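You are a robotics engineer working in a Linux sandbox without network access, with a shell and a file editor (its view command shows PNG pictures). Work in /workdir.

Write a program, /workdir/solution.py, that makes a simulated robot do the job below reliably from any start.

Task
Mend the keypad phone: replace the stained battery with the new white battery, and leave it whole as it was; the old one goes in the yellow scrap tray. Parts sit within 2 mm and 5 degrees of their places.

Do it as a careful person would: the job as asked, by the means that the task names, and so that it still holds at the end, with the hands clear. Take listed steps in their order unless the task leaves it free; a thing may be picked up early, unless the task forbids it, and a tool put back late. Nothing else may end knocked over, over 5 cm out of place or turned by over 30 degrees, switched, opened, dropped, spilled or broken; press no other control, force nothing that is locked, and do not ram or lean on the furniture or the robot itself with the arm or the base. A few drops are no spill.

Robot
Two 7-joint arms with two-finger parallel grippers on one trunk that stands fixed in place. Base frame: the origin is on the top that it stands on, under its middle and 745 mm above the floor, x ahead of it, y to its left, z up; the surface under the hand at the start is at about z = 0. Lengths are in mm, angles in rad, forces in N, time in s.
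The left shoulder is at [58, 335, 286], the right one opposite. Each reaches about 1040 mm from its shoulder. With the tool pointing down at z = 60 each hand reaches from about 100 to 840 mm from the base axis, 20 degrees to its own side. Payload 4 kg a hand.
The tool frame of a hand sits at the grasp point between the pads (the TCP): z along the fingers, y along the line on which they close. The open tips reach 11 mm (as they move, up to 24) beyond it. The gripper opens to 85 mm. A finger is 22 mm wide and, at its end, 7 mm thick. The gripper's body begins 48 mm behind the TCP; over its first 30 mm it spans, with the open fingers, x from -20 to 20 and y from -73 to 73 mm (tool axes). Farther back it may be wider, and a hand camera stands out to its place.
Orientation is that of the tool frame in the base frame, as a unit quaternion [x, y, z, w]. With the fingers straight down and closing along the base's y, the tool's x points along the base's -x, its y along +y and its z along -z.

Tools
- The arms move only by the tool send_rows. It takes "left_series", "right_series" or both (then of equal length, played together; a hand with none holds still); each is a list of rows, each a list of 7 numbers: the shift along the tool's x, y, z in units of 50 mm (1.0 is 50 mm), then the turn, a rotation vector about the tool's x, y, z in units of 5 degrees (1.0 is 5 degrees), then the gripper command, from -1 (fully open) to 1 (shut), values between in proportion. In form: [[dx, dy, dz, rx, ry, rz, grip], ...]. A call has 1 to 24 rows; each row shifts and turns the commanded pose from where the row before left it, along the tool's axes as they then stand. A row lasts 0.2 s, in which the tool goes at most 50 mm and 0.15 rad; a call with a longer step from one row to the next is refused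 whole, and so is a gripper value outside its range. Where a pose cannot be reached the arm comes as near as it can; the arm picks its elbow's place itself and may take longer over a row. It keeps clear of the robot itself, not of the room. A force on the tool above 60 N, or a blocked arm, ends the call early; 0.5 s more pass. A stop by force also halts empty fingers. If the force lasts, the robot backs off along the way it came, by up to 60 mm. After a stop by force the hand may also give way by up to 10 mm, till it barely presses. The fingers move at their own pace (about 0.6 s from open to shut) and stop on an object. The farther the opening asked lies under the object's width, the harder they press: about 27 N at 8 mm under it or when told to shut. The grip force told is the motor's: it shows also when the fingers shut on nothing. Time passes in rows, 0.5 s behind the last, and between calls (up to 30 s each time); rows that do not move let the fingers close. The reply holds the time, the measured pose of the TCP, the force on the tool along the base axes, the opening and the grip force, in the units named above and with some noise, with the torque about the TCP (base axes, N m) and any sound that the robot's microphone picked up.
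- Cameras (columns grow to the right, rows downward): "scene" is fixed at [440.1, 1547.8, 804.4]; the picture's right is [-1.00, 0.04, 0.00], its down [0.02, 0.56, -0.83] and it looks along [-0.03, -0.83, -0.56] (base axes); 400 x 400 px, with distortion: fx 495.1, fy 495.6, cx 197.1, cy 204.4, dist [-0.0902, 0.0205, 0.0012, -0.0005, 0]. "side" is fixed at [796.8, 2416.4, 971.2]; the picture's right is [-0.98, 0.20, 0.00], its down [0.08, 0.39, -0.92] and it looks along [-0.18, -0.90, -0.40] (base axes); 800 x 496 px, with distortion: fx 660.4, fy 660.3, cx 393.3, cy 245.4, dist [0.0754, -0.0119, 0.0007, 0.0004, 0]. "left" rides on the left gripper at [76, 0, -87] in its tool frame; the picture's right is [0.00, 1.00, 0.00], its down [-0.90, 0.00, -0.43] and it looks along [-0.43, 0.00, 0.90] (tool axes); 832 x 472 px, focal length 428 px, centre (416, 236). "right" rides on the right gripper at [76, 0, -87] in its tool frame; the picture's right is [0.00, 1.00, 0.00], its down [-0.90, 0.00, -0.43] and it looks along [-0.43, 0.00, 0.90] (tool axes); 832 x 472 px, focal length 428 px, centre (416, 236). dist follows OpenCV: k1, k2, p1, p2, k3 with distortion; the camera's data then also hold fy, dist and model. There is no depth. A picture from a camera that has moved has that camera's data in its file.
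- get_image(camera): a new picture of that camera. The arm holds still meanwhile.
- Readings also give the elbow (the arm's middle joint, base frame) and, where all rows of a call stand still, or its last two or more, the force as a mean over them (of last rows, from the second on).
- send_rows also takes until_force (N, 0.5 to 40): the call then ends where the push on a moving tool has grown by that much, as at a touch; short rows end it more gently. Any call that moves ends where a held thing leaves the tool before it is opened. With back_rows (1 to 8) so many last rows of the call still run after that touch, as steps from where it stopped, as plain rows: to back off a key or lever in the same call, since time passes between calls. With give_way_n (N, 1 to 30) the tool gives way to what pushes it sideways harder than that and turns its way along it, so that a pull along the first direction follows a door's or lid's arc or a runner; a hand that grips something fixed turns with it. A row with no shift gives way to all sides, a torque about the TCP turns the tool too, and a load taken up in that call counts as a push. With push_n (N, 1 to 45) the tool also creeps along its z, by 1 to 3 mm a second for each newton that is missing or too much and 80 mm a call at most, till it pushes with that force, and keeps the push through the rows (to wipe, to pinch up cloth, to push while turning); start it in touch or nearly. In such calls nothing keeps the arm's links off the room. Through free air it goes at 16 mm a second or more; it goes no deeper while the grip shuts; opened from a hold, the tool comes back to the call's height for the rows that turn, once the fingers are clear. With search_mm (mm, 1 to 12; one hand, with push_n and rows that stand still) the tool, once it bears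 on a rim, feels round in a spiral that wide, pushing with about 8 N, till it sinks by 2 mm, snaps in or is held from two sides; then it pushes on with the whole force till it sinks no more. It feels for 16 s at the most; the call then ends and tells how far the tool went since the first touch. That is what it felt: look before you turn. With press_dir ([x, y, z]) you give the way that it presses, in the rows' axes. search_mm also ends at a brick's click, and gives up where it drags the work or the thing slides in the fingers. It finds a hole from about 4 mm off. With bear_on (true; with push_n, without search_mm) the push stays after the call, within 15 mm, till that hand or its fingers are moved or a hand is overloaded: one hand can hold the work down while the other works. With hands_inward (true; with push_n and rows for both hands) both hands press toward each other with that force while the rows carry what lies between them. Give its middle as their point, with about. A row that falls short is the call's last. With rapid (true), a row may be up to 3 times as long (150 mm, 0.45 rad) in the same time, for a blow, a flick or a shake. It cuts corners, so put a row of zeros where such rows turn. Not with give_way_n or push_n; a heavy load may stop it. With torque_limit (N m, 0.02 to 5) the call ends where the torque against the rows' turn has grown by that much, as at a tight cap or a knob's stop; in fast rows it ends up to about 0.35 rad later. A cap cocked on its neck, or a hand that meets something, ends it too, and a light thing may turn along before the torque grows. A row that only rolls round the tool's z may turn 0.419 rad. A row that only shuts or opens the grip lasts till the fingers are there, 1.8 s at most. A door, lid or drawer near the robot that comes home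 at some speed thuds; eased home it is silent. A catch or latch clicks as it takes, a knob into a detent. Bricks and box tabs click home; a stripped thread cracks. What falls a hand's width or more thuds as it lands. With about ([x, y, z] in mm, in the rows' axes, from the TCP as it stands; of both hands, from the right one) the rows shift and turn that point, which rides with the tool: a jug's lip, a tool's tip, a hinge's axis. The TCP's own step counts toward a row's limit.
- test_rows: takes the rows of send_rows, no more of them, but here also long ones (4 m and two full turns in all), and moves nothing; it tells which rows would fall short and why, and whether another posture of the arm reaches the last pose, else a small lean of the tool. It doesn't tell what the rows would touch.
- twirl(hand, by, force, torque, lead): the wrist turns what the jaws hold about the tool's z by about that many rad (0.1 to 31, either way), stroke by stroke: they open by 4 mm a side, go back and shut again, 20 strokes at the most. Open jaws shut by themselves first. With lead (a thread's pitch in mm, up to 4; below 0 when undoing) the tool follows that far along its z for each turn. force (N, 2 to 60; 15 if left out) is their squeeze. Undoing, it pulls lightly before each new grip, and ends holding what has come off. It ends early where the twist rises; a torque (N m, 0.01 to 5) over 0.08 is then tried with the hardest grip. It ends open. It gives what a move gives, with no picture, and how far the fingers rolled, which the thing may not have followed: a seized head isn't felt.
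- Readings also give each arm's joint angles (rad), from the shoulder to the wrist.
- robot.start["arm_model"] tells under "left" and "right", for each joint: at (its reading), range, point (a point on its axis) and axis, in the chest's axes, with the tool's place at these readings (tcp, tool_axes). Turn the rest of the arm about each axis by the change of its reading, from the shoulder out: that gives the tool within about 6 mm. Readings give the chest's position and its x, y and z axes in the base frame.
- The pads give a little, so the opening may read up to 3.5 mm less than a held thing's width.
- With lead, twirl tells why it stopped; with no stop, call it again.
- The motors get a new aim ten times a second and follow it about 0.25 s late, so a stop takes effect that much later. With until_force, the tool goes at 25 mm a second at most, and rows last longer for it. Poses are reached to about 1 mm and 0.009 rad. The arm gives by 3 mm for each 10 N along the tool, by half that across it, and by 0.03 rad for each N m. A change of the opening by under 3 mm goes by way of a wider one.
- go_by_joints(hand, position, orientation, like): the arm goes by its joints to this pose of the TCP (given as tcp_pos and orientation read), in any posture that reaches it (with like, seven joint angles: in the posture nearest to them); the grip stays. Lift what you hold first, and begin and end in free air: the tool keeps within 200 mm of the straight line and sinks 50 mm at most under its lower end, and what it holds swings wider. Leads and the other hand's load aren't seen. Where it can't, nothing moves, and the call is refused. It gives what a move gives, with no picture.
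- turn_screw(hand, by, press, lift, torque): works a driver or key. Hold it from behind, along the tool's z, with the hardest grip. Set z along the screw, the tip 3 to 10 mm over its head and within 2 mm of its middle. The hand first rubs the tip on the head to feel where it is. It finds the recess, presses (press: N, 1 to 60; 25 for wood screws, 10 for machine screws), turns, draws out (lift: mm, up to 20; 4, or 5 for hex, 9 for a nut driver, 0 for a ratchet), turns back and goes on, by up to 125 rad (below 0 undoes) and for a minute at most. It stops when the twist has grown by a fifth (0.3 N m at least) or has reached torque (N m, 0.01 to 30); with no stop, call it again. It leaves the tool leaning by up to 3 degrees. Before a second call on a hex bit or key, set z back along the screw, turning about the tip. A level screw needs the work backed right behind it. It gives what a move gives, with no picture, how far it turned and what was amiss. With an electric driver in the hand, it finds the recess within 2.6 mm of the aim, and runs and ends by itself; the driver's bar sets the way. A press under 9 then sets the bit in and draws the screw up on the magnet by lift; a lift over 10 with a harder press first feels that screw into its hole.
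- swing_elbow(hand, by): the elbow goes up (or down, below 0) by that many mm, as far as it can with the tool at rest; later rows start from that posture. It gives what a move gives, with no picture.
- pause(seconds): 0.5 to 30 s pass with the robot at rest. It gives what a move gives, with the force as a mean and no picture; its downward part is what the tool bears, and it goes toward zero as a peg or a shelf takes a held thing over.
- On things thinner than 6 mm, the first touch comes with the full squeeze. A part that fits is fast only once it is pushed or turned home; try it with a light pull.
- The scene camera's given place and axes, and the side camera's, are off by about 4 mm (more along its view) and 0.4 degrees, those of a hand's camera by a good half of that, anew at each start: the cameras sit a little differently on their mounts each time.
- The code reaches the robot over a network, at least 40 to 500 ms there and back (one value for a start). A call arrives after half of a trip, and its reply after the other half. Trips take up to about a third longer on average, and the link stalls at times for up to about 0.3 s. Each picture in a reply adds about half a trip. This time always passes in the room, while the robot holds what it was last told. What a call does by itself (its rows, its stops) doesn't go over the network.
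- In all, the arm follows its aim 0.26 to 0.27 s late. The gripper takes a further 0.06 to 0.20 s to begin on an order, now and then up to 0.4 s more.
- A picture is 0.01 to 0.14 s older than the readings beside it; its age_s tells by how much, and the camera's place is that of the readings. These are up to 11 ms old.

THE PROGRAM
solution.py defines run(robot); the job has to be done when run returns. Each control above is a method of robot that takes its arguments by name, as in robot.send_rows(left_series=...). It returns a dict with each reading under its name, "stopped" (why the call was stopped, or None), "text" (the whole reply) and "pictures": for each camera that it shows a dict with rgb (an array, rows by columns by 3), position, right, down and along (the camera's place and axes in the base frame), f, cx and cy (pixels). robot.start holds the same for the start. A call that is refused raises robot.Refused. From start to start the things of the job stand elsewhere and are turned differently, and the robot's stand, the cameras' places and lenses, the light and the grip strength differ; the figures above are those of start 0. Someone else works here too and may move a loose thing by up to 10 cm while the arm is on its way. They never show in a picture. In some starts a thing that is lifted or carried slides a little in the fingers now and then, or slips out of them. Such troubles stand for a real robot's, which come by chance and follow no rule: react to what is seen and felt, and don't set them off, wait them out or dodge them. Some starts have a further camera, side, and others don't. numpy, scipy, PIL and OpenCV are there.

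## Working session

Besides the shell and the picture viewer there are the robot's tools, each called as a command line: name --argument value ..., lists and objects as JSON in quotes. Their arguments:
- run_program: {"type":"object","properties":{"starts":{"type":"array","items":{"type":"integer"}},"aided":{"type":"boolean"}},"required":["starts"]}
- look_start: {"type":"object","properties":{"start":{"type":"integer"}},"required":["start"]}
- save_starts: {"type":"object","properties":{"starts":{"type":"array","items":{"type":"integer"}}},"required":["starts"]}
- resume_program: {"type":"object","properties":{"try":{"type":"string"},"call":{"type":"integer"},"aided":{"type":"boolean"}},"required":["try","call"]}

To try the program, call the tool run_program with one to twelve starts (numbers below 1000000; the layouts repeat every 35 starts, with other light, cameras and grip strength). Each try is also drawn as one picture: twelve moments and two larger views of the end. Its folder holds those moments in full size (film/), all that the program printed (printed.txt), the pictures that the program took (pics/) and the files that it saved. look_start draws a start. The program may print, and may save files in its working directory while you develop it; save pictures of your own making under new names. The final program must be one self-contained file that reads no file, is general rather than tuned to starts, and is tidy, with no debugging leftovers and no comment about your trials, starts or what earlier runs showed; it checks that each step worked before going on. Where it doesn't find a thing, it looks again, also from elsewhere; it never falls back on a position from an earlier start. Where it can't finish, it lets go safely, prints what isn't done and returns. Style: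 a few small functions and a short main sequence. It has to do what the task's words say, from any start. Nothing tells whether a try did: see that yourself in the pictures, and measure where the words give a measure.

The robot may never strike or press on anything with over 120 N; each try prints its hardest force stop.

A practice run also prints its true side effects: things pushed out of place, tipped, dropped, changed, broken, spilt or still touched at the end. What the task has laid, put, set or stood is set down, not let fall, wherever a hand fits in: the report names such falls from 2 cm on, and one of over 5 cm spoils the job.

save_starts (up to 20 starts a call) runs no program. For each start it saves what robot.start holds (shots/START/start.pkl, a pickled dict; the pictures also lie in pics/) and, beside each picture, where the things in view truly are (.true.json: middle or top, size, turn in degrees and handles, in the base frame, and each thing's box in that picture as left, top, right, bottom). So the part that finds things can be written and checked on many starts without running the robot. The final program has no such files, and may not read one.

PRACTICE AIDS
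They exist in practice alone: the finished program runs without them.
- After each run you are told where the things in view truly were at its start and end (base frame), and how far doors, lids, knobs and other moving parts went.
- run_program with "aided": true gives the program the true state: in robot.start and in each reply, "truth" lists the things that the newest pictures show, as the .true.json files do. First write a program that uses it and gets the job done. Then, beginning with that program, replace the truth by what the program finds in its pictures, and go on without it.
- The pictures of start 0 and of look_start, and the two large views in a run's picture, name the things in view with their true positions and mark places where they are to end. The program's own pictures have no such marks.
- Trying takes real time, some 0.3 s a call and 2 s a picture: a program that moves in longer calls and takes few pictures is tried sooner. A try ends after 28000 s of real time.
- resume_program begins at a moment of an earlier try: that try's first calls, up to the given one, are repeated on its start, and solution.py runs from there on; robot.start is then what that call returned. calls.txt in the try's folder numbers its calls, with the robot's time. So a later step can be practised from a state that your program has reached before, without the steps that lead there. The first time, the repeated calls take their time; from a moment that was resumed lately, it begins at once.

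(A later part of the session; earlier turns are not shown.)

```bash
cd /workdir; cat > lib.py <<'E'
import numpy as np, cv2, pickle
from scipy.spatial.transform import Rotation as Rot
from PIL import Image

CAM_POS = np.array([76., 0, -87])

def unit(v):
    v = np.asarray(v, float); return v/np.linalg.norm(v)

def down(yaw, pitch=0.0, roll=0.0):
    """Tool pointing down, camera looking toward heading yaw (deg); pitch leans the fingers toward the heading."""
    return (Rot.from_euler('z', yaw, degrees=True) * Rot.from_euler('x', roll, degrees=True) * Rot.from_euler('y', -pitch, degrees=True)).as_matrix() @ np.diag([-1., 1, -1])

class Arm:
    def __init__(s, robot, hand):
        s.robot, s.hand = robot, hand
        s.grip = -1.0
        s.take(robot.start); s.n = 0
    def take(s, r):
        s.r = r
        if s.hand+'_tcp_pos' in r:
            s.p = np.array(r[s.hand+'_tcp_pos']); s.R = Rot.from_quat(r[s.hand+'_orientation']).as_matrix()
            s.f = np.array(r[s.hand+'_contact_force']); s.gap = r[s.hand+'_finger_gap']
        return r
    def send(s, rows, **kw):
        return s.take(s.robot.send_rows(**{s.hand+'_series': [[float(v) for v in r] for r in rows]}, **kw))
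    def rows(s, p, R, step=45., turn=0.14, p0=None, R0=None):
        p0 = s.p if p0 is None else p0; R0 = s.R if R0 is None else R0
        rv = Rot.from_matrix(R0.T @ R).as_rotvec(); d = np.asarray(p, float)-p0
        n = int(max(1, np.ceil(np.linalg.norm(d)/step), np.ceil(np.linalg.norm(rv)/turn)))
        out = []
        for i in range(n):
            Ri = R0 @ Rot.from_rotvec(rv*i/n).as_matrix()
            out.append([*(Ri.T @ d/n/50), *(np.degrees(rv)/n/5), s.grip])
        return out
    def move(s, p, R=None, step=45., turn=0.14, **kw):
        R = s.R if R is None else R
        rows = s.rows(p, R, step, turn)
        for i in range(0, len(rows), 24):
            r = s.send(rows[i:i+24], **kw)
            if r['stopped']: break
        print('move', np.round(p,1), '->', s.p, 'rot err', np.round(np.degrees(Rot.from_matrix(R.T@s.R).as_rotvec()),2), 'f', s.f, 'gap', s.gap, r['stopped'])
        return r
    def set_gap(s, gap):
        s.grip = float(np.clip(1-2*gap/85, -1, 1))
        r = s.send([[0,0,0,0,0,0,s.grip]])
        print('gap', gap, '->', s.gap, s.r[s.hand+'_grip_force'], s.p, s.f)
        return r
    def snap(s, name, cam=None):
        cam = cam or s.hand
        r = s.take(s.robot.get_image(camera=cam))
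        pic = r['pictures'][cam]
        Image.fromarray(pic['rgb']).save(name+'.png')
        pickle.dump({**pic, 'tcp': s.p, 'R': s.R, 'gap': s.gap, 'truth': r.get('truth')}, open(name+'.pkl','wb'))
        return pic
    def look(s, target, dist, R):
        along = R @ np.array([-0.4318, 0, 0.9019])
        return s.move(np.asarray(target, float) - along*dist - R @ CAM_POS, R)
E
cat > e1.py <<'E'
def run(robot):
    a = Arm(robot, 'left')
    print(robot.start.get('truth'))
    r = a.move([383, 571, 300], down(0))
    print(r.keys(), r['text'], list(r['pictures']))
    c = np.array([640., 345, 133]); ax = np.array([np.cos(np.radians(48)), np.sin(np.radians(48)), 0])
    R = down(-42, 25)
    a.look(c, 340, R); a.snap('leaf')
    a.look(c+ax*130+[0,0,30], 230, R); a.snap('leaf_a')
    a.look(c+ax*0+[0,0,30], 230, R); a.snap('leaf_b')
    a.look(c-ax*130+[0,0,30], 230, R); a.snap('leaf_c')
    a.look(c-ax*130+[-20,20,-50], 230, R); a.snap('leaf_d')
    a.look(c+ax*0+[-20,20,-50], 230, R); a.snap('leaf_e')
    a.look(c+ax*130+[-20,20,-50], 230, R); a.snap('leaf_f')
    a.move([463,520,200], down(45))
    a.move([463,520,110], down(45)); a.snap('ph_a')
    a.move([463,520,65], down(45)); a.snap('ph_b')
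    a.move([463,520,110], down(-45)); a.snap('ph_c')
    a.move([463,520,65], down(-45)); a.snap('ph_d')
    a.move([463,520,70], down(-45,35)); a.snap('ph_e')
    a.move([463,520,110], down(-45))
    a.move([460,722,100], down(-18))
    a.move([460,722,50], down(-18)); a.snap('wb_a')
    a.move([460,722,50], down(72)); a.snap('wb_b')
    a.move([460,722,200], down(45))
E
cat lib.py e1.py > solution.py
```

```text
(no output)
```

run_program --starts '[0]' --aided true

```text
start 0: the program ran to its end; ended at 46 s after 33 calls; force stops 0; side effects: none; picture: runs/004_start0/film.png
truly, at the start (base frame, mm): white battery middle [460.0, 722.0, 16.0], turned -108.0 degrees; keypad phone middle [463.0, 520.0, 30.0], turned -135.0 degrees; red battery cover middle [463.0, 520.0, 35.0], turned -135.0 degrees; yellow scrap tray top [325.0, 396.0, 4.0], turned -135.0 degrees; iron phone holder middle [463.0, 520.0, 15.0], turned -135.0 degrees; battery rest middle [460.0, 722.0, 7.0], turned -108.0 degrees; scrap tray middle [325.0, 396.0, 14.0], turned -135.0 degrees; battery leaflet middle [657.0, 329.0, 133.0], turned -132.0 degrees
truly, at the end (base frame, mm): white battery middle [460.0, 722.0, 16.0], turned -108.0 degrees; keypad phone middle [463.0, 520.0, 30.0], turned -135.0 degrees; red battery cover middle [463.0, 520.0, 35.0], turned -135.0 degrees; yellow scrap tray top [325.0, 396.0, 4.0], turned -135.0 degrees; battery rest middle [460.0, 722.0, 7.0], turned -108.0 degrees; iron phone holder middle [463.0, 520.0, 15.0], turned -135.0 degrees; yellow lead middle [700.0, 877.0, 2.0]; small yellow plug middle [771.0, 769.0, 4.0], turned -135.0 degrees; scrap tray middle [325.0, 396.0, 14.0], turned -135.0 degrees; large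 yellow plug middle [808.0, 806.0, 5.0], turned -135.0 degrees; battery leaflet middle [657.0, 329.0, 133.0], turned -132.0 degrees
 -0.04]
left_finger_gap: 85.1
left_grip_force: 0.2
left_joint angles: [-0.321, 0.241, 0.419, 1.621, -0.101, 1.302, -2.386]
left_elbow: [158.2, 367.9, 696.5]
right_tcp_pos: [369.6, 71.1, 220.1]
right_orientation: [0.0, 1.0, 0.0, 0.0]
right_contact_force: [0.3, 1.1, -0.3]
right_torque: [-0.01, -0.03, 0.0]
right_finger_gap: 85.3
right_grip_force: 0.1
right_joint angles: [0.888, 0.538, -0.038, 1.417, 0.021, 1.187, 2.213]
right_elbow: [197.2, -165.5, 647.1]
left joints allow a turn about the tool's z of: [5.76, -0.698]
chest position: [0.0, -0.1, 285.8]
chest axes: [[1.0, 0.0, 0.0], [0.0, 1.0, 0.0], [0.0, 0.0, 1.0]] []
move [523.3 450.1 302.1] -> [524.5 450.5 300.6] rot err [-0.04  0.4   0.  ] f [-1.1 -1.6  0. ] gap 85.1 None
move [673.5 489.8 262.3] -> [675.5 489.2 261.3] rot err [ 0.18 -0.43  0.15] f [-0.5  0.   0.2] gap 85.1 None
move [586.5 393.2 262.3] -> [585.2 391.2 264.9] rot err [-0.34 -0.11  0.11] f [ 0.2 -0.2 -0.2] gap 85.1 None
move [499.5 296.6 262.3] -> [500.6 297.  263.8] rot err [ 0.06  0.1  -0.13] f [ 0.3 -0.1 -0.1] gap 85.1 None
move [479.5 316.6 182.3] -> [477.9 316.5 182.6] rot err [ 0.23  0.17 -0.06] f [-1.2  1.3 -0.8] gap 85.1 None
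move [566.5 413.2 182.3] -> [568.  414.8 183.9] rot err [-0.03 -0.23  0.04] f [ 0.2  0.2 -0.3] gap 85.1 None
move [653.5 509.8 182.3] -> [654.8 512.  179.8] rot err [ 0.14 -0.16  0.11] f [-0.5  0.5 -0.5] gap 85.1 None
move [463 520 200] -> [461.8 515.7 200.8] rot err [-0.06 -0.15 -0.03] f [ 0.6 -0.6  0.4] gap 85.1 None
move [463 520 110] -> [462.4 519.  109. ] rot err [-0.11 -0.04 -0.03] f [-0.3  0.2  0.2] gap 85.1 None
move [463 520  65] -> [461.6 520.8  65. ] rot err [-0.06 -0.15 -0.18] f [ 0.  -1.   0.5] gap 85.1 None
move [463 520 110] -> [466.2 521.8 109.9] rot err [-0.11  0.04  0.03] f [ 0.3 -0.6  1.1] gap 85.1 None
move [463 520  65] -> [461.2 520.4  64.1] rot err [ 0.15  0.06 -0.23] f [0.3 0.1 0.1] gap 85.1 None
move [463 520  70] -> [464.4 519.1  71.3] rot err [0.06 0.1  0.1 ] f [0.3 0.3 0.2] gap 85.1 None
move [463 520 110] -> [460.6 521.5 110.6] rot err [-0.18 -0.42  0.03] f [0.  0.4 0.5] gap 85.1 None
move [460 722 100] -> [461.7 719.7 100.3] rot err [ 0.15  0.21 -0.05] f [0.6 0.3 0.1] gap 85.1 None
move [460 722  50] -> [459.6 722.3  51.3] rot err [ 0.15  0.21 -0.05] f [ 0.4 -0.4 -0.1] gap 85.1 None
move [460 722  50] -> [458.7 724.3  47.4] rot err [-0.21 -0.29 -0.18] f [0.  0.3 1.1] gap 85.1 None
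move [460 722 200] -> [460.5 721.7 201.3] rot err [ 0.18 -0.42  0.33] f [ 0.   0.5 -0.6] gap 85.1 None
```

```bash
cd /workdir; ls -R runs/004_start0 | head -80; head -c 3500 runs/004_start0/printed.txt; cat runs/004_start0/calls.txt | head
```

```text
runs/004_start0:
calls.txt
film
film.png
leaf.pkl
leaf.png
leaf_a.pkl
leaf_a.png
leaf_b.pkl
leaf_b.png
leaf_c.pkl
leaf_c.png
leaf_d.pkl
leaf_d.png
leaf_e.pkl
leaf_e.png
leaf_f.pkl
leaf_f.png
ph_a.pkl
ph_a.png
ph_b.pkl
ph_b.png
ph_c.pkl
ph_c.png
ph_d.pkl
ph_d.png
ph_e.pkl
ph_e.png
pics
printed.txt
solution.py
wb_a.pkl
wb_a.png
wb_b.pkl
wb_b.png

runs/004_start0/film:
00_0s.png
01_6s.png
02_6s.png
03_12s.png
04_17s.png
05_23s.png
06_23s.png
07_29s.png
08_36s.png
09_44s.png
10_44s.png
11_46s.png

runs/004_start0/pics:
000_left.json
000_left.png
000_right.json
000_right.png
000_scene.json
000_scene.png
000_side.json
000_side.png
003_left.json
003_left.png
006_left.json
006_left.png
008_left.json
008_left.png
010_left.json
010_left.png
013_left.json
013_left.png
015_left.json
015_left.png
017_left.json
017_left.png
022_left.json
022_left.png
024_left.json
024_left.png
027_left.json
027_left.png
029_left.json
[{'name': 'white battery', 'centre': [460.0, 722.0, 16.0], 'size': [52.0, 34.0, 6.0], 'yaw': -108.0, 'tilt': 0, 'foot_top_z': [13.0, 19.0]}, {'name': 'keypad phone', 'centre': [463.0, 520.0, 30.0], 'size': [106.0, 46.0, 12.0], 'yaw': -135.0, 'tilt': 0, 'foot_top_z': [24.0, 36.0]}, {'name': 'red battery cover', 'centre': [463.0, 520.0, 35.0], 'size': [106.0, 46.0, 7.0], 'yaw': -135.0, 'tilt': 0, 'foot_top_z': [31.0, 38.0]}, {'name': 'yellow scrap tray', 'top': [325.0, 396.0, 4.0], 'size': [100.0, 120.0], 'yaw': -135.0}, {'name': 'iron phone holder', 'centre': [463.0, 520.0, 15.0], 'size': [170.0, 90.0, 29.0], 'yaw': -135.0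, 'tilt': 0, 'foot_top_z': [0.0, 29.0]}, {'name': 'battery rest', 'centre': [460.0, 722.0, 7.0], 'size': [84.0, 60.0, 13.0], 'yaw': -108.0, 'tilt': 0, 'foot_top_z': [0.0, 13.0]}, {'name': 'scrap tray', 'centre': [325.0, 396.0, 14.0], 'size': [110.0, 130.0, 28.0], 'yaw': -135.0, 'tilt': 0, 'foot_top_z': [0.0, 28.0]}, {'name': 'battery leaflet', 'centre': [657.0, 329.0, 133.0], 'size': [420.0, 193.0, 265.0], 'yaw': -132.0, 'tilt': 0, 'foot_top_z': [0.0, 265.0]}]
move [383 571 300] -> [380.3 570.7 299.9] rot err [0.11 0.11 0.  ] f [-0.1  0.7 -0.6] gap 85.1 None
dict_keys(['stopped', 'text', 'time', 'left_tcp_pos', 'left_orientation', 'left_contact_force', 'left_torque', 'left_finger_gap', 'left_grip_force', 'left_joint angles', 'left_elbow', 'right_tcp_pos', 'right_orientation', 'right_contact_force', 'right_torque', 'right_finger_gap', 'right_grip_force', 'right_joint angles', 'right_elbow', "left joints allow a turn about the tool's z of", 'chest position', 'chest axes', 'truth', 'pictures']) time: 1.0
left_tcp_pos: [380.3, 570.7, 299.9]
left_orientation: [0.0, 1.0, -0.001, -0.001]
left_contact_force: [-0.1, 0.7, -0.6]
left_torque: [0.03, 0.0, -0.04]
left_finger_gap: 85.1
left_grip_force: 0.2
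left_joint angles: [-0.321, 0.241, 0.419, 1.621, -0.101, 1.302, -2.386]
left_elbow: [158.2, 367.9, 696.5]
right_tcp_pos: [369.6, 71.1, 220.1]
right_orientation: [0.0, 1.0, 0.0, 0.0]
right_contact_force: [0.3, 1.1, -0.3]
right_torque: [-0.01, -0.03, 0.0]
right_finger_gap: 85.3
right_grip_force: 0.1
right_joint angles: [0.888, 0.538, -0.038, 1.417, 0.021, 1.187, 2.213]
right_elbow: [197.2, -165.5, 647.1]
left joints allow a turn about the tool's z of: [5.76, -0.698]
chest position: [0.0, -0.1, 285.8]
chest axes: [[1.0, 0.0, 0.0], [0.0, 1.0, 0.0], [0.0, 0.0, 1.0]] []
move [523.3 450.1 302.1] -> [524.5 450.5 300.6] rot err [-0.04  0.4   0.  ] f [-1.1 -1.6  0. ] gap 85.1 None
move [673.5 489.8 262.3] -> [675.5 489.2 261.3] rot err [ 0.18 -0.43  0.15] f [-0.5  0.   0.2] gap 85.1 None
move [586.5 393.2 262.3] -> [585.2 391.2 264.9] rot err [-0.34 -0.11  0.11] f [ 0.2 -0.2 -0.2] gap 85.1 None
move [499.5 296.6 262.3] -> [500.6 297.  263.8] rot err [ 0.06  0.1  -0.13] f [ 0.3 -0.1 -0.1] gap 85.1 None
move [479.5 316.6 182.3] -> [477.9 316.5 182.6] rot err [ 0.23  0.17 -0.06] f [-1.2  1.3 -0.8] gap 85.1 None
move [566.5 413.2 182.3] -> [568.  414.8 183.9] rot err [-0.03 -0.23  0.04] f [ 0.2  0.2 -0.3] gap 85.1 None
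move [653.5 509.8 182.3] -> [654.8 512.  179.8] rot err [ 0.14 -0.16  0.11] f [-0.5  0.5 -0.5] gap 85.1 None
move [463 520 200] -> [461.8 515.7 200.8] rot err [-0.06 -0.15 -0.03] f [ 0.6 -0.6  0.4] gap 85.1 None
move [463 520 110] -> [462.4 519.  109. ] rot err [-0.11 -0.04 -0.03] f [-0.3  0.2  0.2] gap 85.1 None
move [463 520  65] -> [461.6 520.8  65. ] rot err [-0.06 -0.15 -0.18] f [ 0.  -1.   0.5] gap 85.1 None
move [463 520 1101 1.0 s send_rows
2 3.2 s send_rows
3 3.5 s get_image
4 5.5 s send_rows
5 5.9 s get_image
6 7.6 s send_rows
7 7.9 s get_image
8 9.7 s send_rows
9 10.0 s get_image
10 11.7 s send_rows
```

View /workdir/runs/004_start0/leaf.png

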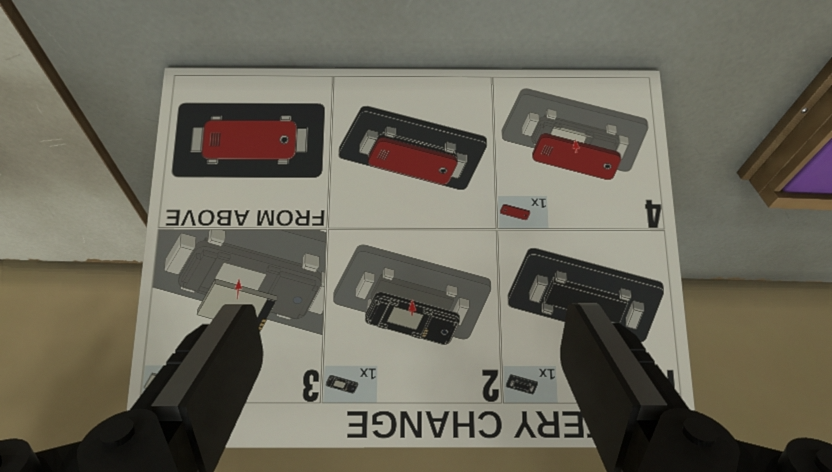

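```bash
cd /workdir; cat > mont.py <<'E'
import sys
from PIL import Image
def mont(files,out,cols=2,rot=0,scale=1,crop=None):
    ims=[Image.open(f).convert('RGB') for f in files]
    if crop: ims=[i.crop(crop) for i in ims]
    if rot: ims=[i.rotate(rot,expand=True) for i in ims]
    if scale!=1: ims=[i.resize((int(i.width*scale),int(i.height*scale)),Image.LANCZOS) for i in ims]
    w=max(i.width for i in ims);h=max(i.height for i in ims)
    M=Image.new('RGB',(w*cols,h*((len(ims)+cols-1)//cols)))
    for k,i in enumerate(ims): M.paste(i,(k%cols*w,k//cols*h))
    M.save(out)
E
python3 -c "
from mont import *
d='runs/004_start0/'
mont([d+f'leaf_{c}.png' for c in 'abcfed'],'v1.png',2,180)
mont([d+f'{c}.png' for c in ['ph_a','ph_b','ph_c','ph_d','ph_e','wb_a','wb_b']],'v2.png',2,0)
"
```

```text
(no output)
```

View /workdir/v1.png

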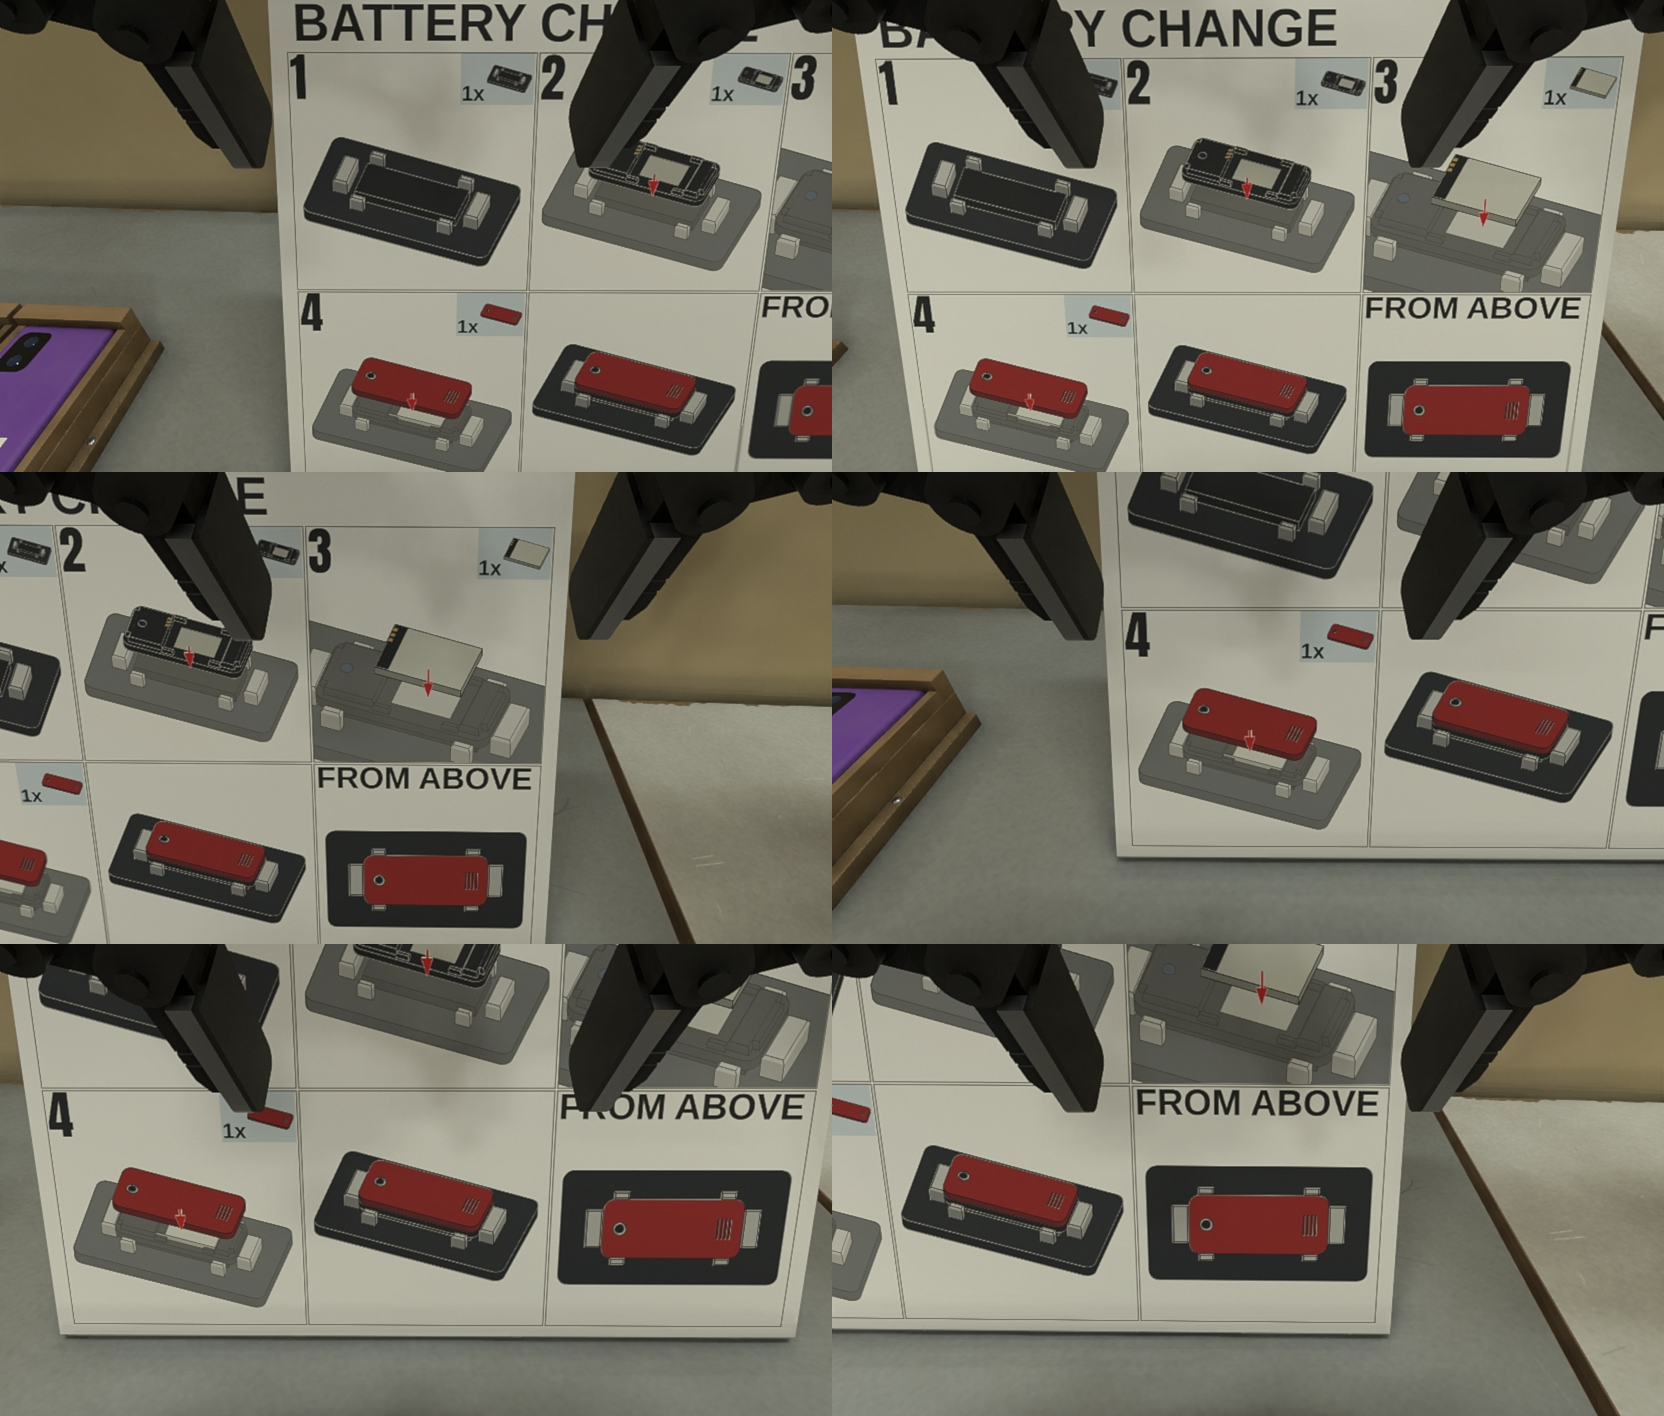

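View /workdir/v2.png

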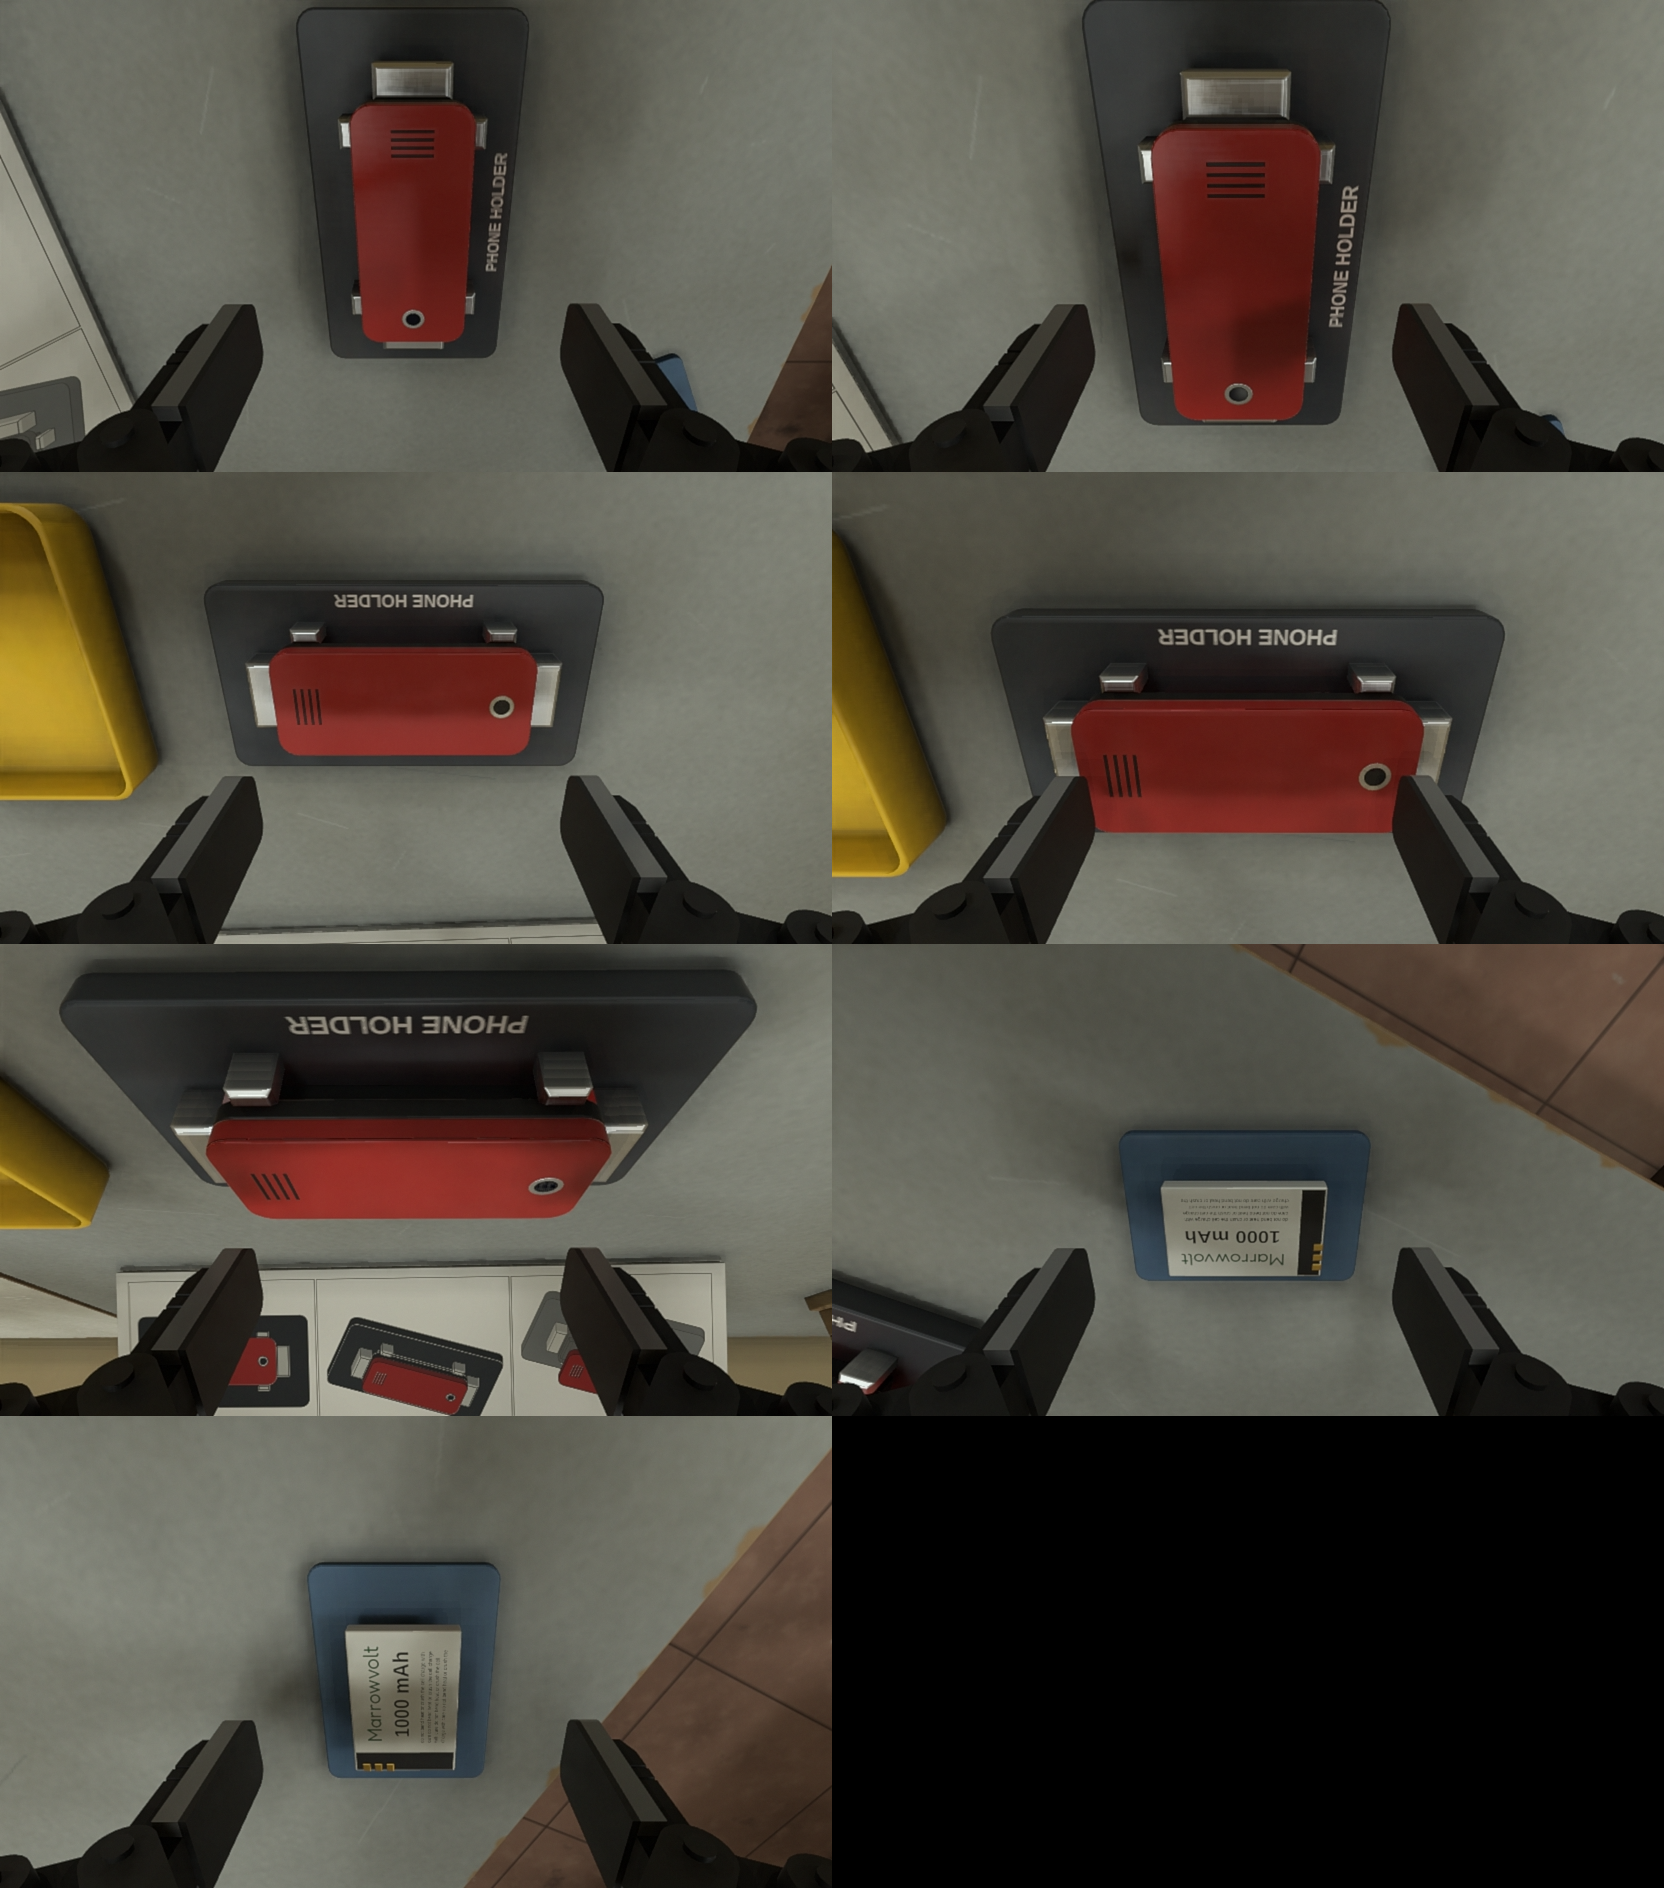

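```bash
cd /workdir; cat > e2.py <<'E'
def run(robot):
    a = Arm(robot, 'left')
    def pz(t=0.5):
        a.take(robot.pause(seconds=t)); print('   pause', a.r['time'], a.p, np.round(Rot.from_matrix(down(45).T@a.R).as_rotvec(degrees=True),2), a.f)
    a.move([383, 571, 300], down(0)); pz(); pz(); pz(2)
    a.move([400, 620, 100], down(45)); pz(); pz(); pz(2)
    for i in range(3):
        a.send([[0,0,0,0,0,0,-1]]); print('zero', a.p)
    for i in range(4):
        a.send([[0.01,0,0,0,0,0,-1]]); print('x .5', a.p)
    for i in range(4):
        a.send([[0,0,0.01,0,0,0,-1]]); print('z .5', a.p)
    for i in range(4):
        a.move([400, 620, 100], down(45))
    a.move([400,620,40], down(45))
    for g in (85, 60, 46, 34, 0):
        a.set_gap(g)
        a.move([400,620,5], down(45), step=2, until_force=3)
        print(a.r['text'][:400])
        pz(1)
        a.move([400,620,35], down(45)); pz()
        a.snap(f'gap{g}')
    a.move([400,620,200], down(45))
E
cat lib.py e2.py > solution.py
```

```text
(no output)
```

run_program --starts '[0]'

```text
start 0: the program ran to its end; ended at 76 s after 55 calls; force stops 0; side effects: none; picture: runs/005_start0/film.png
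truly, at the start (base frame, mm): white battery middle [460.0, 722.0, 16.0], turned -108.0 degrees; keypad phone middle [463.0, 520.0, 30.0], turned -135.0 degrees; red battery cover middle [463.0, 520.0, 35.0], turned -135.0 degrees; yellow scrap tray top [325.0, 396.0, 4.0], turned -135.0 degrees; iron phone holder middle [463.0, 520.0, 15.0], turned -135.0 degrees; battery rest middle [460.0, 722.0, 7.0], turned -108.0 degrees; scrap tray middle [325.0, 396.0, 14.0], turned -135.0 degrees; battery leaflet middle [657.0, 329.0, 133.0], turned -132.0 degrees
truly, at the end (base frame, mm): white battery middle [460.0, 722.0, 16.0], turned -108.0 degrees; keypad phone middle [463.0, 520.0, 30.0], turned -135.0 degrees; red battery cover middle [463.0, 520.0, 35.0], turned -135.0 degrees; yellow scrap tray top [325.0, 396.0, 4.0], turned -135.0 degrees; iron phone holder middle [463.0, 520.0, 15.0], turned -135.0 degrees; battery rest middle [460.0, 722.0, 7.0], turned -108.0 degrees; scrap tray middle [325.0, 396.0, 14.0], turned -135.0 degrees; battery leaflet middle [657.0, 329.0, 133.0], turned -132.0 degrees; yellow lead middle [700.0, 877.0, 2.0]; small yellow plug middle [771.0, 769.0, 4.0], turned -135.0 degrees
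.02]
left_finger_gap: 46.1
left_grip_force: 0.0
left_joint angles: [-0.415, 0.766, 0.443, 1.862, -0.522, 0.635, -2.747]
left_elbow: [325.7, 455.0, 586.6]
right_tcp_pos: [369.6, 71.1, 220.1]
right_orientation: [0.0, 1.0, 0.0, 0.0]
right_con
   pause 54.7 [399.  621.2  21.6] [-0.24  0.27 -0.03] [-0.1 -0.3  0.7]
move [400 620  35] -> [401.  620.6  34.8] rot err [-0.14 -0.55 -0.03] f [-0.5  0.6  0.4] gap 46.1 None
   pause 57.0 [400.9 620.7  34.4] [-0.08 -0.41 -0.03] [0.1 0.5 0.7]
gap 34 -> 34.4 0.0 [401.  620.8  34.5] [-0.2  0.5 -0.5]
move [400 620   5] -> [400.8 618.   23.1] rot err [ 0.11  0.04 -0.03] f [-0.3 -1.3  0.7] gap 34.4 stopped in row 8 (left hand): the force on the tool changed by as much as was asked; the commanded pose now lies on the row's line, as far along as the tool got
time: 61.3
left_tcp_pos: [400.8, 618.0, 23.1]
left_orientation: [-0.383, 0.924, -0.001, 0.0]
left_contact_force: [-0.3, -1.3, 0.7]
left_torque: [-0.03, 0.03, 0.03]
left_finger_gap: 34.4
left_grip_force: 0.0
left_joint angles: [-0.408, 0.761, 0.445, 1.869, -0.532, 0.63, -2.742]
left_elbow: [324.4, 453.1, 588.8]
right_tcp_pos: [369.6, 71.1, 220.1]
right_orientation: [0.0, 1.0, 0.0, 0.0]
right_contac
   pause 63.1 [400.8 618.3  23.1] [ 0.19 -0.17 -0.03] [-0.4  1.   0.8]
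move [400 620  35] -> [400.  619.6  35.5] rot err [-0.04  0.11  0.08] f [1.3 0.5 1. ] gap 34.4 None
   pause 65.3 [399.3 619.8  34.1] [-0.19  0.17 -0.03] [ 0.4 -0.3  0.1]
gap 0 -> 0.0 20.1 [399.3 619.8  34.2] [ 0.3  0.1 -0.3]
move [400 620   5] -> [400.7 620.8  24.3] rot err [-0.09  0.21 -0.03] f [ 0.1 -0.4  1.1] gap 0.0 stopped in row 8 (left hand): the force on the tool changed by as much as was asked; the commanded pose now lies on the row's line, as far along as the tool got
time: 69.7
left_tcp_pos: [400.7, 620.8, 24.3]
left_orientation: [-0.383, 0.924, 0.0, -0.002]
left_contact_force: [0.1, -0.4, 1.1]
left_torque: [0.02, -0.01, 0.0]
left_finger_gap: 0.0
left_grip_force: 19.8
left_joint angles: [-0.405, 0.766, 0.457, 1.857, -0.529, 0.646, -2.744]
left_elbow: [326.8, 452.4, 586.9]
right_tcp_pos: [369.6, 71.1, 220.1]
right_orientation: [0.0, 1.0, 0.0, 0.0]
right_contact
   pause 71.5 [399.9 620.9  24.1] [-0.19  0.17 -0.03] [-0.1 -0.2 -0.8]
move [400 620  35] -> [400.7 619.6  35.5] rot err [ 0.15 -0.06  0.48] f [-0.6  0.1  0.4] gap 0.0 None
   pause 73.8 [400.8 619.5  35.1] [ 0.15 -0.06  0.48] [-0.2  0.3 -0.2]
move [400 620 200] -> [397.6 621.  199.4] rot err [ 0.15 -0.06 -0.03] f [-1.1  1.  -0.6] gap 0.0 None
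```

```bash
cd /workdir; cat runs/005*/printed.txt | grep -v '^right_\|^left_[jeot]\|^chest'
```

```text
move [383 571 300] -> [380.2 570.7 300. ] rot err [0. 0. 0.] f [ 0.2  0.8 -0.8] gap 85.1 None
   pause 2.4 [380.6 570.8 300. ] [ 0.  0. 45.] [ 0.3 -0.4 -0.2]
   pause 3.6 [380.6 570.8 300. ] [ 0.  0. 45.] [ 0.2 -0.1  0.6]
   pause 6.4 [380.6 570.8 300. ] [ 0.  0. 45.] [0.1 0.4 0.2]
move [400 620 100] -> [399.4 620.7  98.5] rot err [-0.13  0.32 -0.13] f [0.2 0.6 0.5] gap 85.1 None
   pause 9.8 [399.5 620.5  98.9] [-0.09  0.21 -0.03] [-0.3  0.2  0. ]
   pause 11.1 [399.5 620.5  98.8] [-0.09  0.21 -0.03] [0.1 0.1 0.1]
   pause 13.9 [399.5 620.5  98.8] [-0.09  0.21 -0.03] [-0.8 -0.7  0.5]
zero [399.5 620.5  98.8]
zero [399.5 620.5  98.8]
zero [399.5 620.5  98.8]
x .5 [399.6 619.3  98.9]
x .5 [399.7 619.3  99.8]
x .5 [399.7 619.3  99.8]
x .5 [399.3 618.3  99.7]
z .5 [399.2 618.4  99.8]
z .5 [399.4 618.4  98.7]
z .5 [400.  619.2  97.6]
z .5 [401.2 617.7  97.9]
move [400 620 100] -> [399.7 621.5  99.9] rot err [ 0.3  -0.12 -0.03] f [-0.6  0.8 -0.2] gap 85.1 None
move [400 620 100] -> [399.5 619.  100.3] rot err [-0.32 -0.13 -0.03] f [-0.4  0.  -0.2] gap 85.1 None
move [400 620 100] -> [400.1 620.5 100.8] rot err [ 0.17  0.19 -0.03] f [ 0.5 -0.8  0.1] gap 85.1 None
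move [400 620 100] -> [400.2 619.3  99.6] rot err [-0.21 -0.09 -0.03] f [ 0.4 -0.4 -0.1] gap 85.1 None
move [400 620  40] -> [400.9 620.2  39.8] rot err [ 0.09 -0.21 -0.03] f [-0.8  0.  -0.2] gap 85.1 None
gap 85 -> 85.1 0.1 [401.1 620.   40.2] [ 0.6 -0.4  0.2]
move [400 620   5] -> [400.  619.7  10.8] rot err [-0.04  0.11 -0.03] f [-1.2 -0.6  0. ] gap 85.1 stopped in row 16 (left hand): the force on the tool changed by as much as was asked; the commanded pose now lies on the row's line, as far along as the tool got
time: 35.3
left_contact_force: [-1.2, -0.6, 0.0]
left_finger_gap: 85.1
left_grip_force: 0.0
   pause 37.0 [400.1 619.8  10.8] [ 0.11  0.04 -0.03] [-0.3 -0.5  0.4]
move [400 620  35] -> [399.2 620.9  35.9] rot err [ 0.11  0.04 -0.03] f [-1.7  0.   0.5] gap 85.1 None
   pause 39.3 [399.1 620.8  35.4] [ 0.06  0.15 -0.03] [ 0.1 -0.6 -0.3]
gap 60 -> 60.6 0.0 [399.2 620.8  35.4] [-0.6  0.  -0.1]
move [400 620   5] -> [401.2 619.7  18.9] rot err [ 0.06  0.15 -0.03] f [-0.1 -0.4  0.4] gap 60.6 stopped in row 11 (left hand): the force on the tool changed by as much as was asked; the commanded pose now lies on the row's line, as far along as the tool got
time: 44.3
left_contact_force: [-0.1, -0.4, 0.4]
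left_finger_gap: 60.6
left_grip_force: 0.2
   pause 46.0 [400.9 619.   19. ] [ 0.11  0.04 -0.03] [ 1.  -1.2  0.1]
move [400 620  35] -> [399.4 620.3  35.6] rot err [-0.09  0.21 -0.03] f [-0.7  0.6  0.2] gap 60.6 None
   pause 48.4 [399.3 620.4  35.5] [-0.24  0.27 -0.03] [-0.9 -0.1 -0.9]
gap 46 -> 46.1 0.0 [399.3 620.5  35.5] [-0.3  0.6  0.3]
move [400 620   5] -> [398.9 621.2  21.6] rot err [-0.13  0.32 -0.03] f [ 0.6 -0.6 -0.2] gap 46.1 stopped in row 9 (left hand): the force on the tool changed by as much as was asked; the commanded pose now lies on the row's line, as far along as the tool got
time: 52.9
left_contact_force: [0.6, -0.6, -0.2]
left_finger_gap: 46.1
left_grip_force: 0.0
   pause 54.7 [399.  621.2  21.6] [-0.24  0.27 -0.03] [-0.1 -0.3  0.7]
move [400 620  35] -> [401.  620.6  34.8] rot err [-0.14 -0.55 -0.03] f [-0.5  0.6  0.4] gap 46.1 None
   pause 57.0 [400.9 620.7  34.4] [-0.08 -0.41 -0.03] [0.1 0.5 0.7]
gap 34 -> 34.4 0.0 [401.  620.8  34.5] [-0.2  0.5 -0.5]
move [400 620   5] -> [400.8 618.   23.1] rot err [ 0.11  0.04 -0.03] f [-0.3 -1.3  0.7] gap 34.4 stopped in row 8 (left hand): the force on the tool changed by as much as was asked; the commanded pose now lies on the row's line, as far along as the tool got
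time: 61.3
left_contact_force: [-0.3, -1.3, 0.7]
left_finger_gap: 34.4
left_grip_force: 0.0
   pause 63.1 [400.8 618.3  23.1] [ 0.19 -0.17 -0.03] [-0.4  1.   0.8]
move [400 620  35] -> [400.  619.6  35.5] rot err [-0.04  0.11  0.08] f [1.3 0.5 1. ] gap 34.4 None
   pause 65.3 [399.3 619.8  34.1] [-0.19  0.17 -0.03] [ 0.4 -0.3  0.1]
gap 0 -> 0.0 20.1 [399.3 619.8  34.2] [ 0.3  0.1 -0.3]
move [400 620   5] -> [400.7 620.8  24.3] rot err [-0.09  0.21 -0.03] f [ 0.1 -0.4  1.1] gap 0.0 stopped in row 8 (left hand): the force on the tool changed by as much as was asked; the commanded pose now lies on the row's line, as far along as the tool got
time: 69.7
left_contact_force: [0.1, -0.4, 1.1]
left_finger_gap: 0.0
left_grip_force: 19.8
   pause 71.5 [399.9 620.9  24.1] [-0.19  0.17 -0.03] [-0.1 -0.2 -0.8]
move [400 620  35] -> [400.7 619.6  35.5] rot err [ 0.15 -0.06  0.48] f [-0.6  0.1  0.4] gap 0.0 None
   pause 73.8 [400.8 619.5  35.1] [ 0.15 -0.06  0.48] [-0.2  0.3 -0.2]
move [400 620 200] -> [397.6 621.  199.4] rot err [ 0.15 -0.06 -0.03] f [-1.1  1.  -0.6] gap 0.0 None
```

```bash
cd /workdir; cat > lib.py <<'E'
import numpy as np, cv2, pickle
from scipy.spatial.transform import Rotation as Rot
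from PIL import Image
np.set_printoptions(precision=2, suppress=True, linewidth=200)
CAM_POS = np.array([76., 0, -87])

def unit(v):
    v = np.asarray(v, float); return v/np.linalg.norm(v)

def down(yaw, pitch=0.0, roll=0.0):
    return (Rot.from_euler('z', yaw, degrees=True) * Rot.from_euler('x', roll, degrees=True) * Rot.from_euler('y', -pitch, degrees=True)).as_matrix() @ np.diag([-1., 1, -1])

class Arm:
    def __init__(s, robot, hand):
        s.robot, s.hand = robot, hand
        s.grip = -1.0
        s.take(robot.start); s.n = 0
        s.cp, s.cR = s.p.copy(), s.R.copy()
    def take(s, r):
        s.r = r
        if s.hand+'_tcp_pos' in r:
            s.p = np.array(r[s.hand+'_tcp_pos']); s.R = Rot.from_quat(r[s.hand+'_orientation']).as_matrix()
            s.f = np.array(r[s.hand+'_contact_force']); s.gap = r[s.hand+'_finger_gap']; s.tq = np.array(r[s.hand+'_torque'])
        return r
    def extra(s):
        return [l for l in s.r['text'].split('\n') if not l.startswith(('left','right','chest','time'))]
    def send(s, rows, **kw):
        r = s.take(s.robot.send_rows(**{s.hand+'_series': [[float(v) for v in r] for r in rows]}, **kw))
        p0 = s.cp.copy()
        for row in rows:
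            s.cp = s.cp + s.cR @ np.array(row[:3])*50
            s.cR = s.cR @ Rot.from_rotvec(np.array(row[3:6])*5, degrees=True).as_matrix()
        if r['stopped'] and np.linalg.norm(s.cp-p0) > 0:
            u = unit(s.cp-p0); s.cp = p0 + u*((s.p-p0)@u)
        return r
    def rows(s, p, R, step=45., turn=0.14):
        p0, R0 = s.cp, s.cR
        rv = Rot.from_matrix(R0.T @ R).as_rotvec(); d = np.asarray(p, float)-p0
        n = int(max(1, np.ceil(np.linalg.norm(d)/step), np.ceil(np.linalg.norm(rv)/turn)))
        out = []
        for i in range(n):
            Ri = R0 @ Rot.from_rotvec(rv*i/n).as_matrix()
            out.append([*(Ri.T @ d/n/50), *(np.degrees(rv)/n/5), s.grip])
        return out
    def show(s, tag):
        print(tag, 't', s.r['time'], 'cmd', s.cp, 'err', s.p-s.cp, 'rot', np.degrees(Rot.from_matrix(s.cR.T@s.R).as_rotvec()), 'f', s.f, 'tq', s.tq, 'gap', s.gap, s.r[s.hand+'_grip_force'], s.extra())
    def move(s, p, R=None, step=45., turn=0.14, **kw):
        R = s.cR if R is None else R
        rows = s.rows(p, R, step, turn)
        for i in range(0, len(rows), 24):
            r = s.send(rows[i:i+24], **kw)
            if r['stopped']: break
        s.show('move')
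        return r
    def by(s, d, **kw):
        return s.move(s.cp+np.asarray(d, float), **kw)
    def pause(s, t=0.5):
        s.take(s.robot.pause(seconds=t)); s.show('pause')
    def set_gap(s, gap):
        s.grip = float(np.clip(1-2*gap/85, -1, 1))
        r = s.send([[0,0,0,0,0,0,s.grip]])
        s.show(f'gap{gap}')
        return r
    def snap(s, name, cam=None):
        cam = cam or s.hand
        r = s.take(s.robot.get_image(camera=cam))
        pic = r['pictures'][cam]
        Image.fromarray(pic['rgb']).save(name+'.png')
        pickle.dump({**pic, 'tcp': s.p, 'R': s.R, 'gap': s.gap, 'truth': r.get('truth')}, open(name+'.pkl','wb'))
        if r.get('truth'): print('   truth', [(t['name'], t['centre'], t.get('yaw'), t.get('tilt')) for t in r['truth'] if 'centre' in t and any(k in t['name'] for k in ('battery','phone')) and 'leaflet' not in t['name']])
        return pic
    def look(s, target, dist, R):
        along = R @ np.array([-0.4318, 0, 0.9019])
        return s.move(np.asarray(target, float) - along*dist - R @ CAM_POS, R)
E
cat > e3.py <<'E'
def run(robot):
    a = Arm(robot, 'left')
    R = down(45)
    a.move([463,520,200], R)
    a.set_gap(60)
    a.move([463,520,70], R)
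    a.move([463,520,54], R, step=5)
    a.snap('pre')
    a.set_gap(0); a.pause()
    a.snap('grip')
    for i in range(8):
        a.by([0,0,1.5])
    a.snap('lift')
    a.snap('lift_s','scene')
    a.by([0,0,20], step=4)
    a.snap('lift2')
    a.snap('lift2_s','scene')
E
cat lib.py e3.py > solution.py
```

```text
(no output)
```

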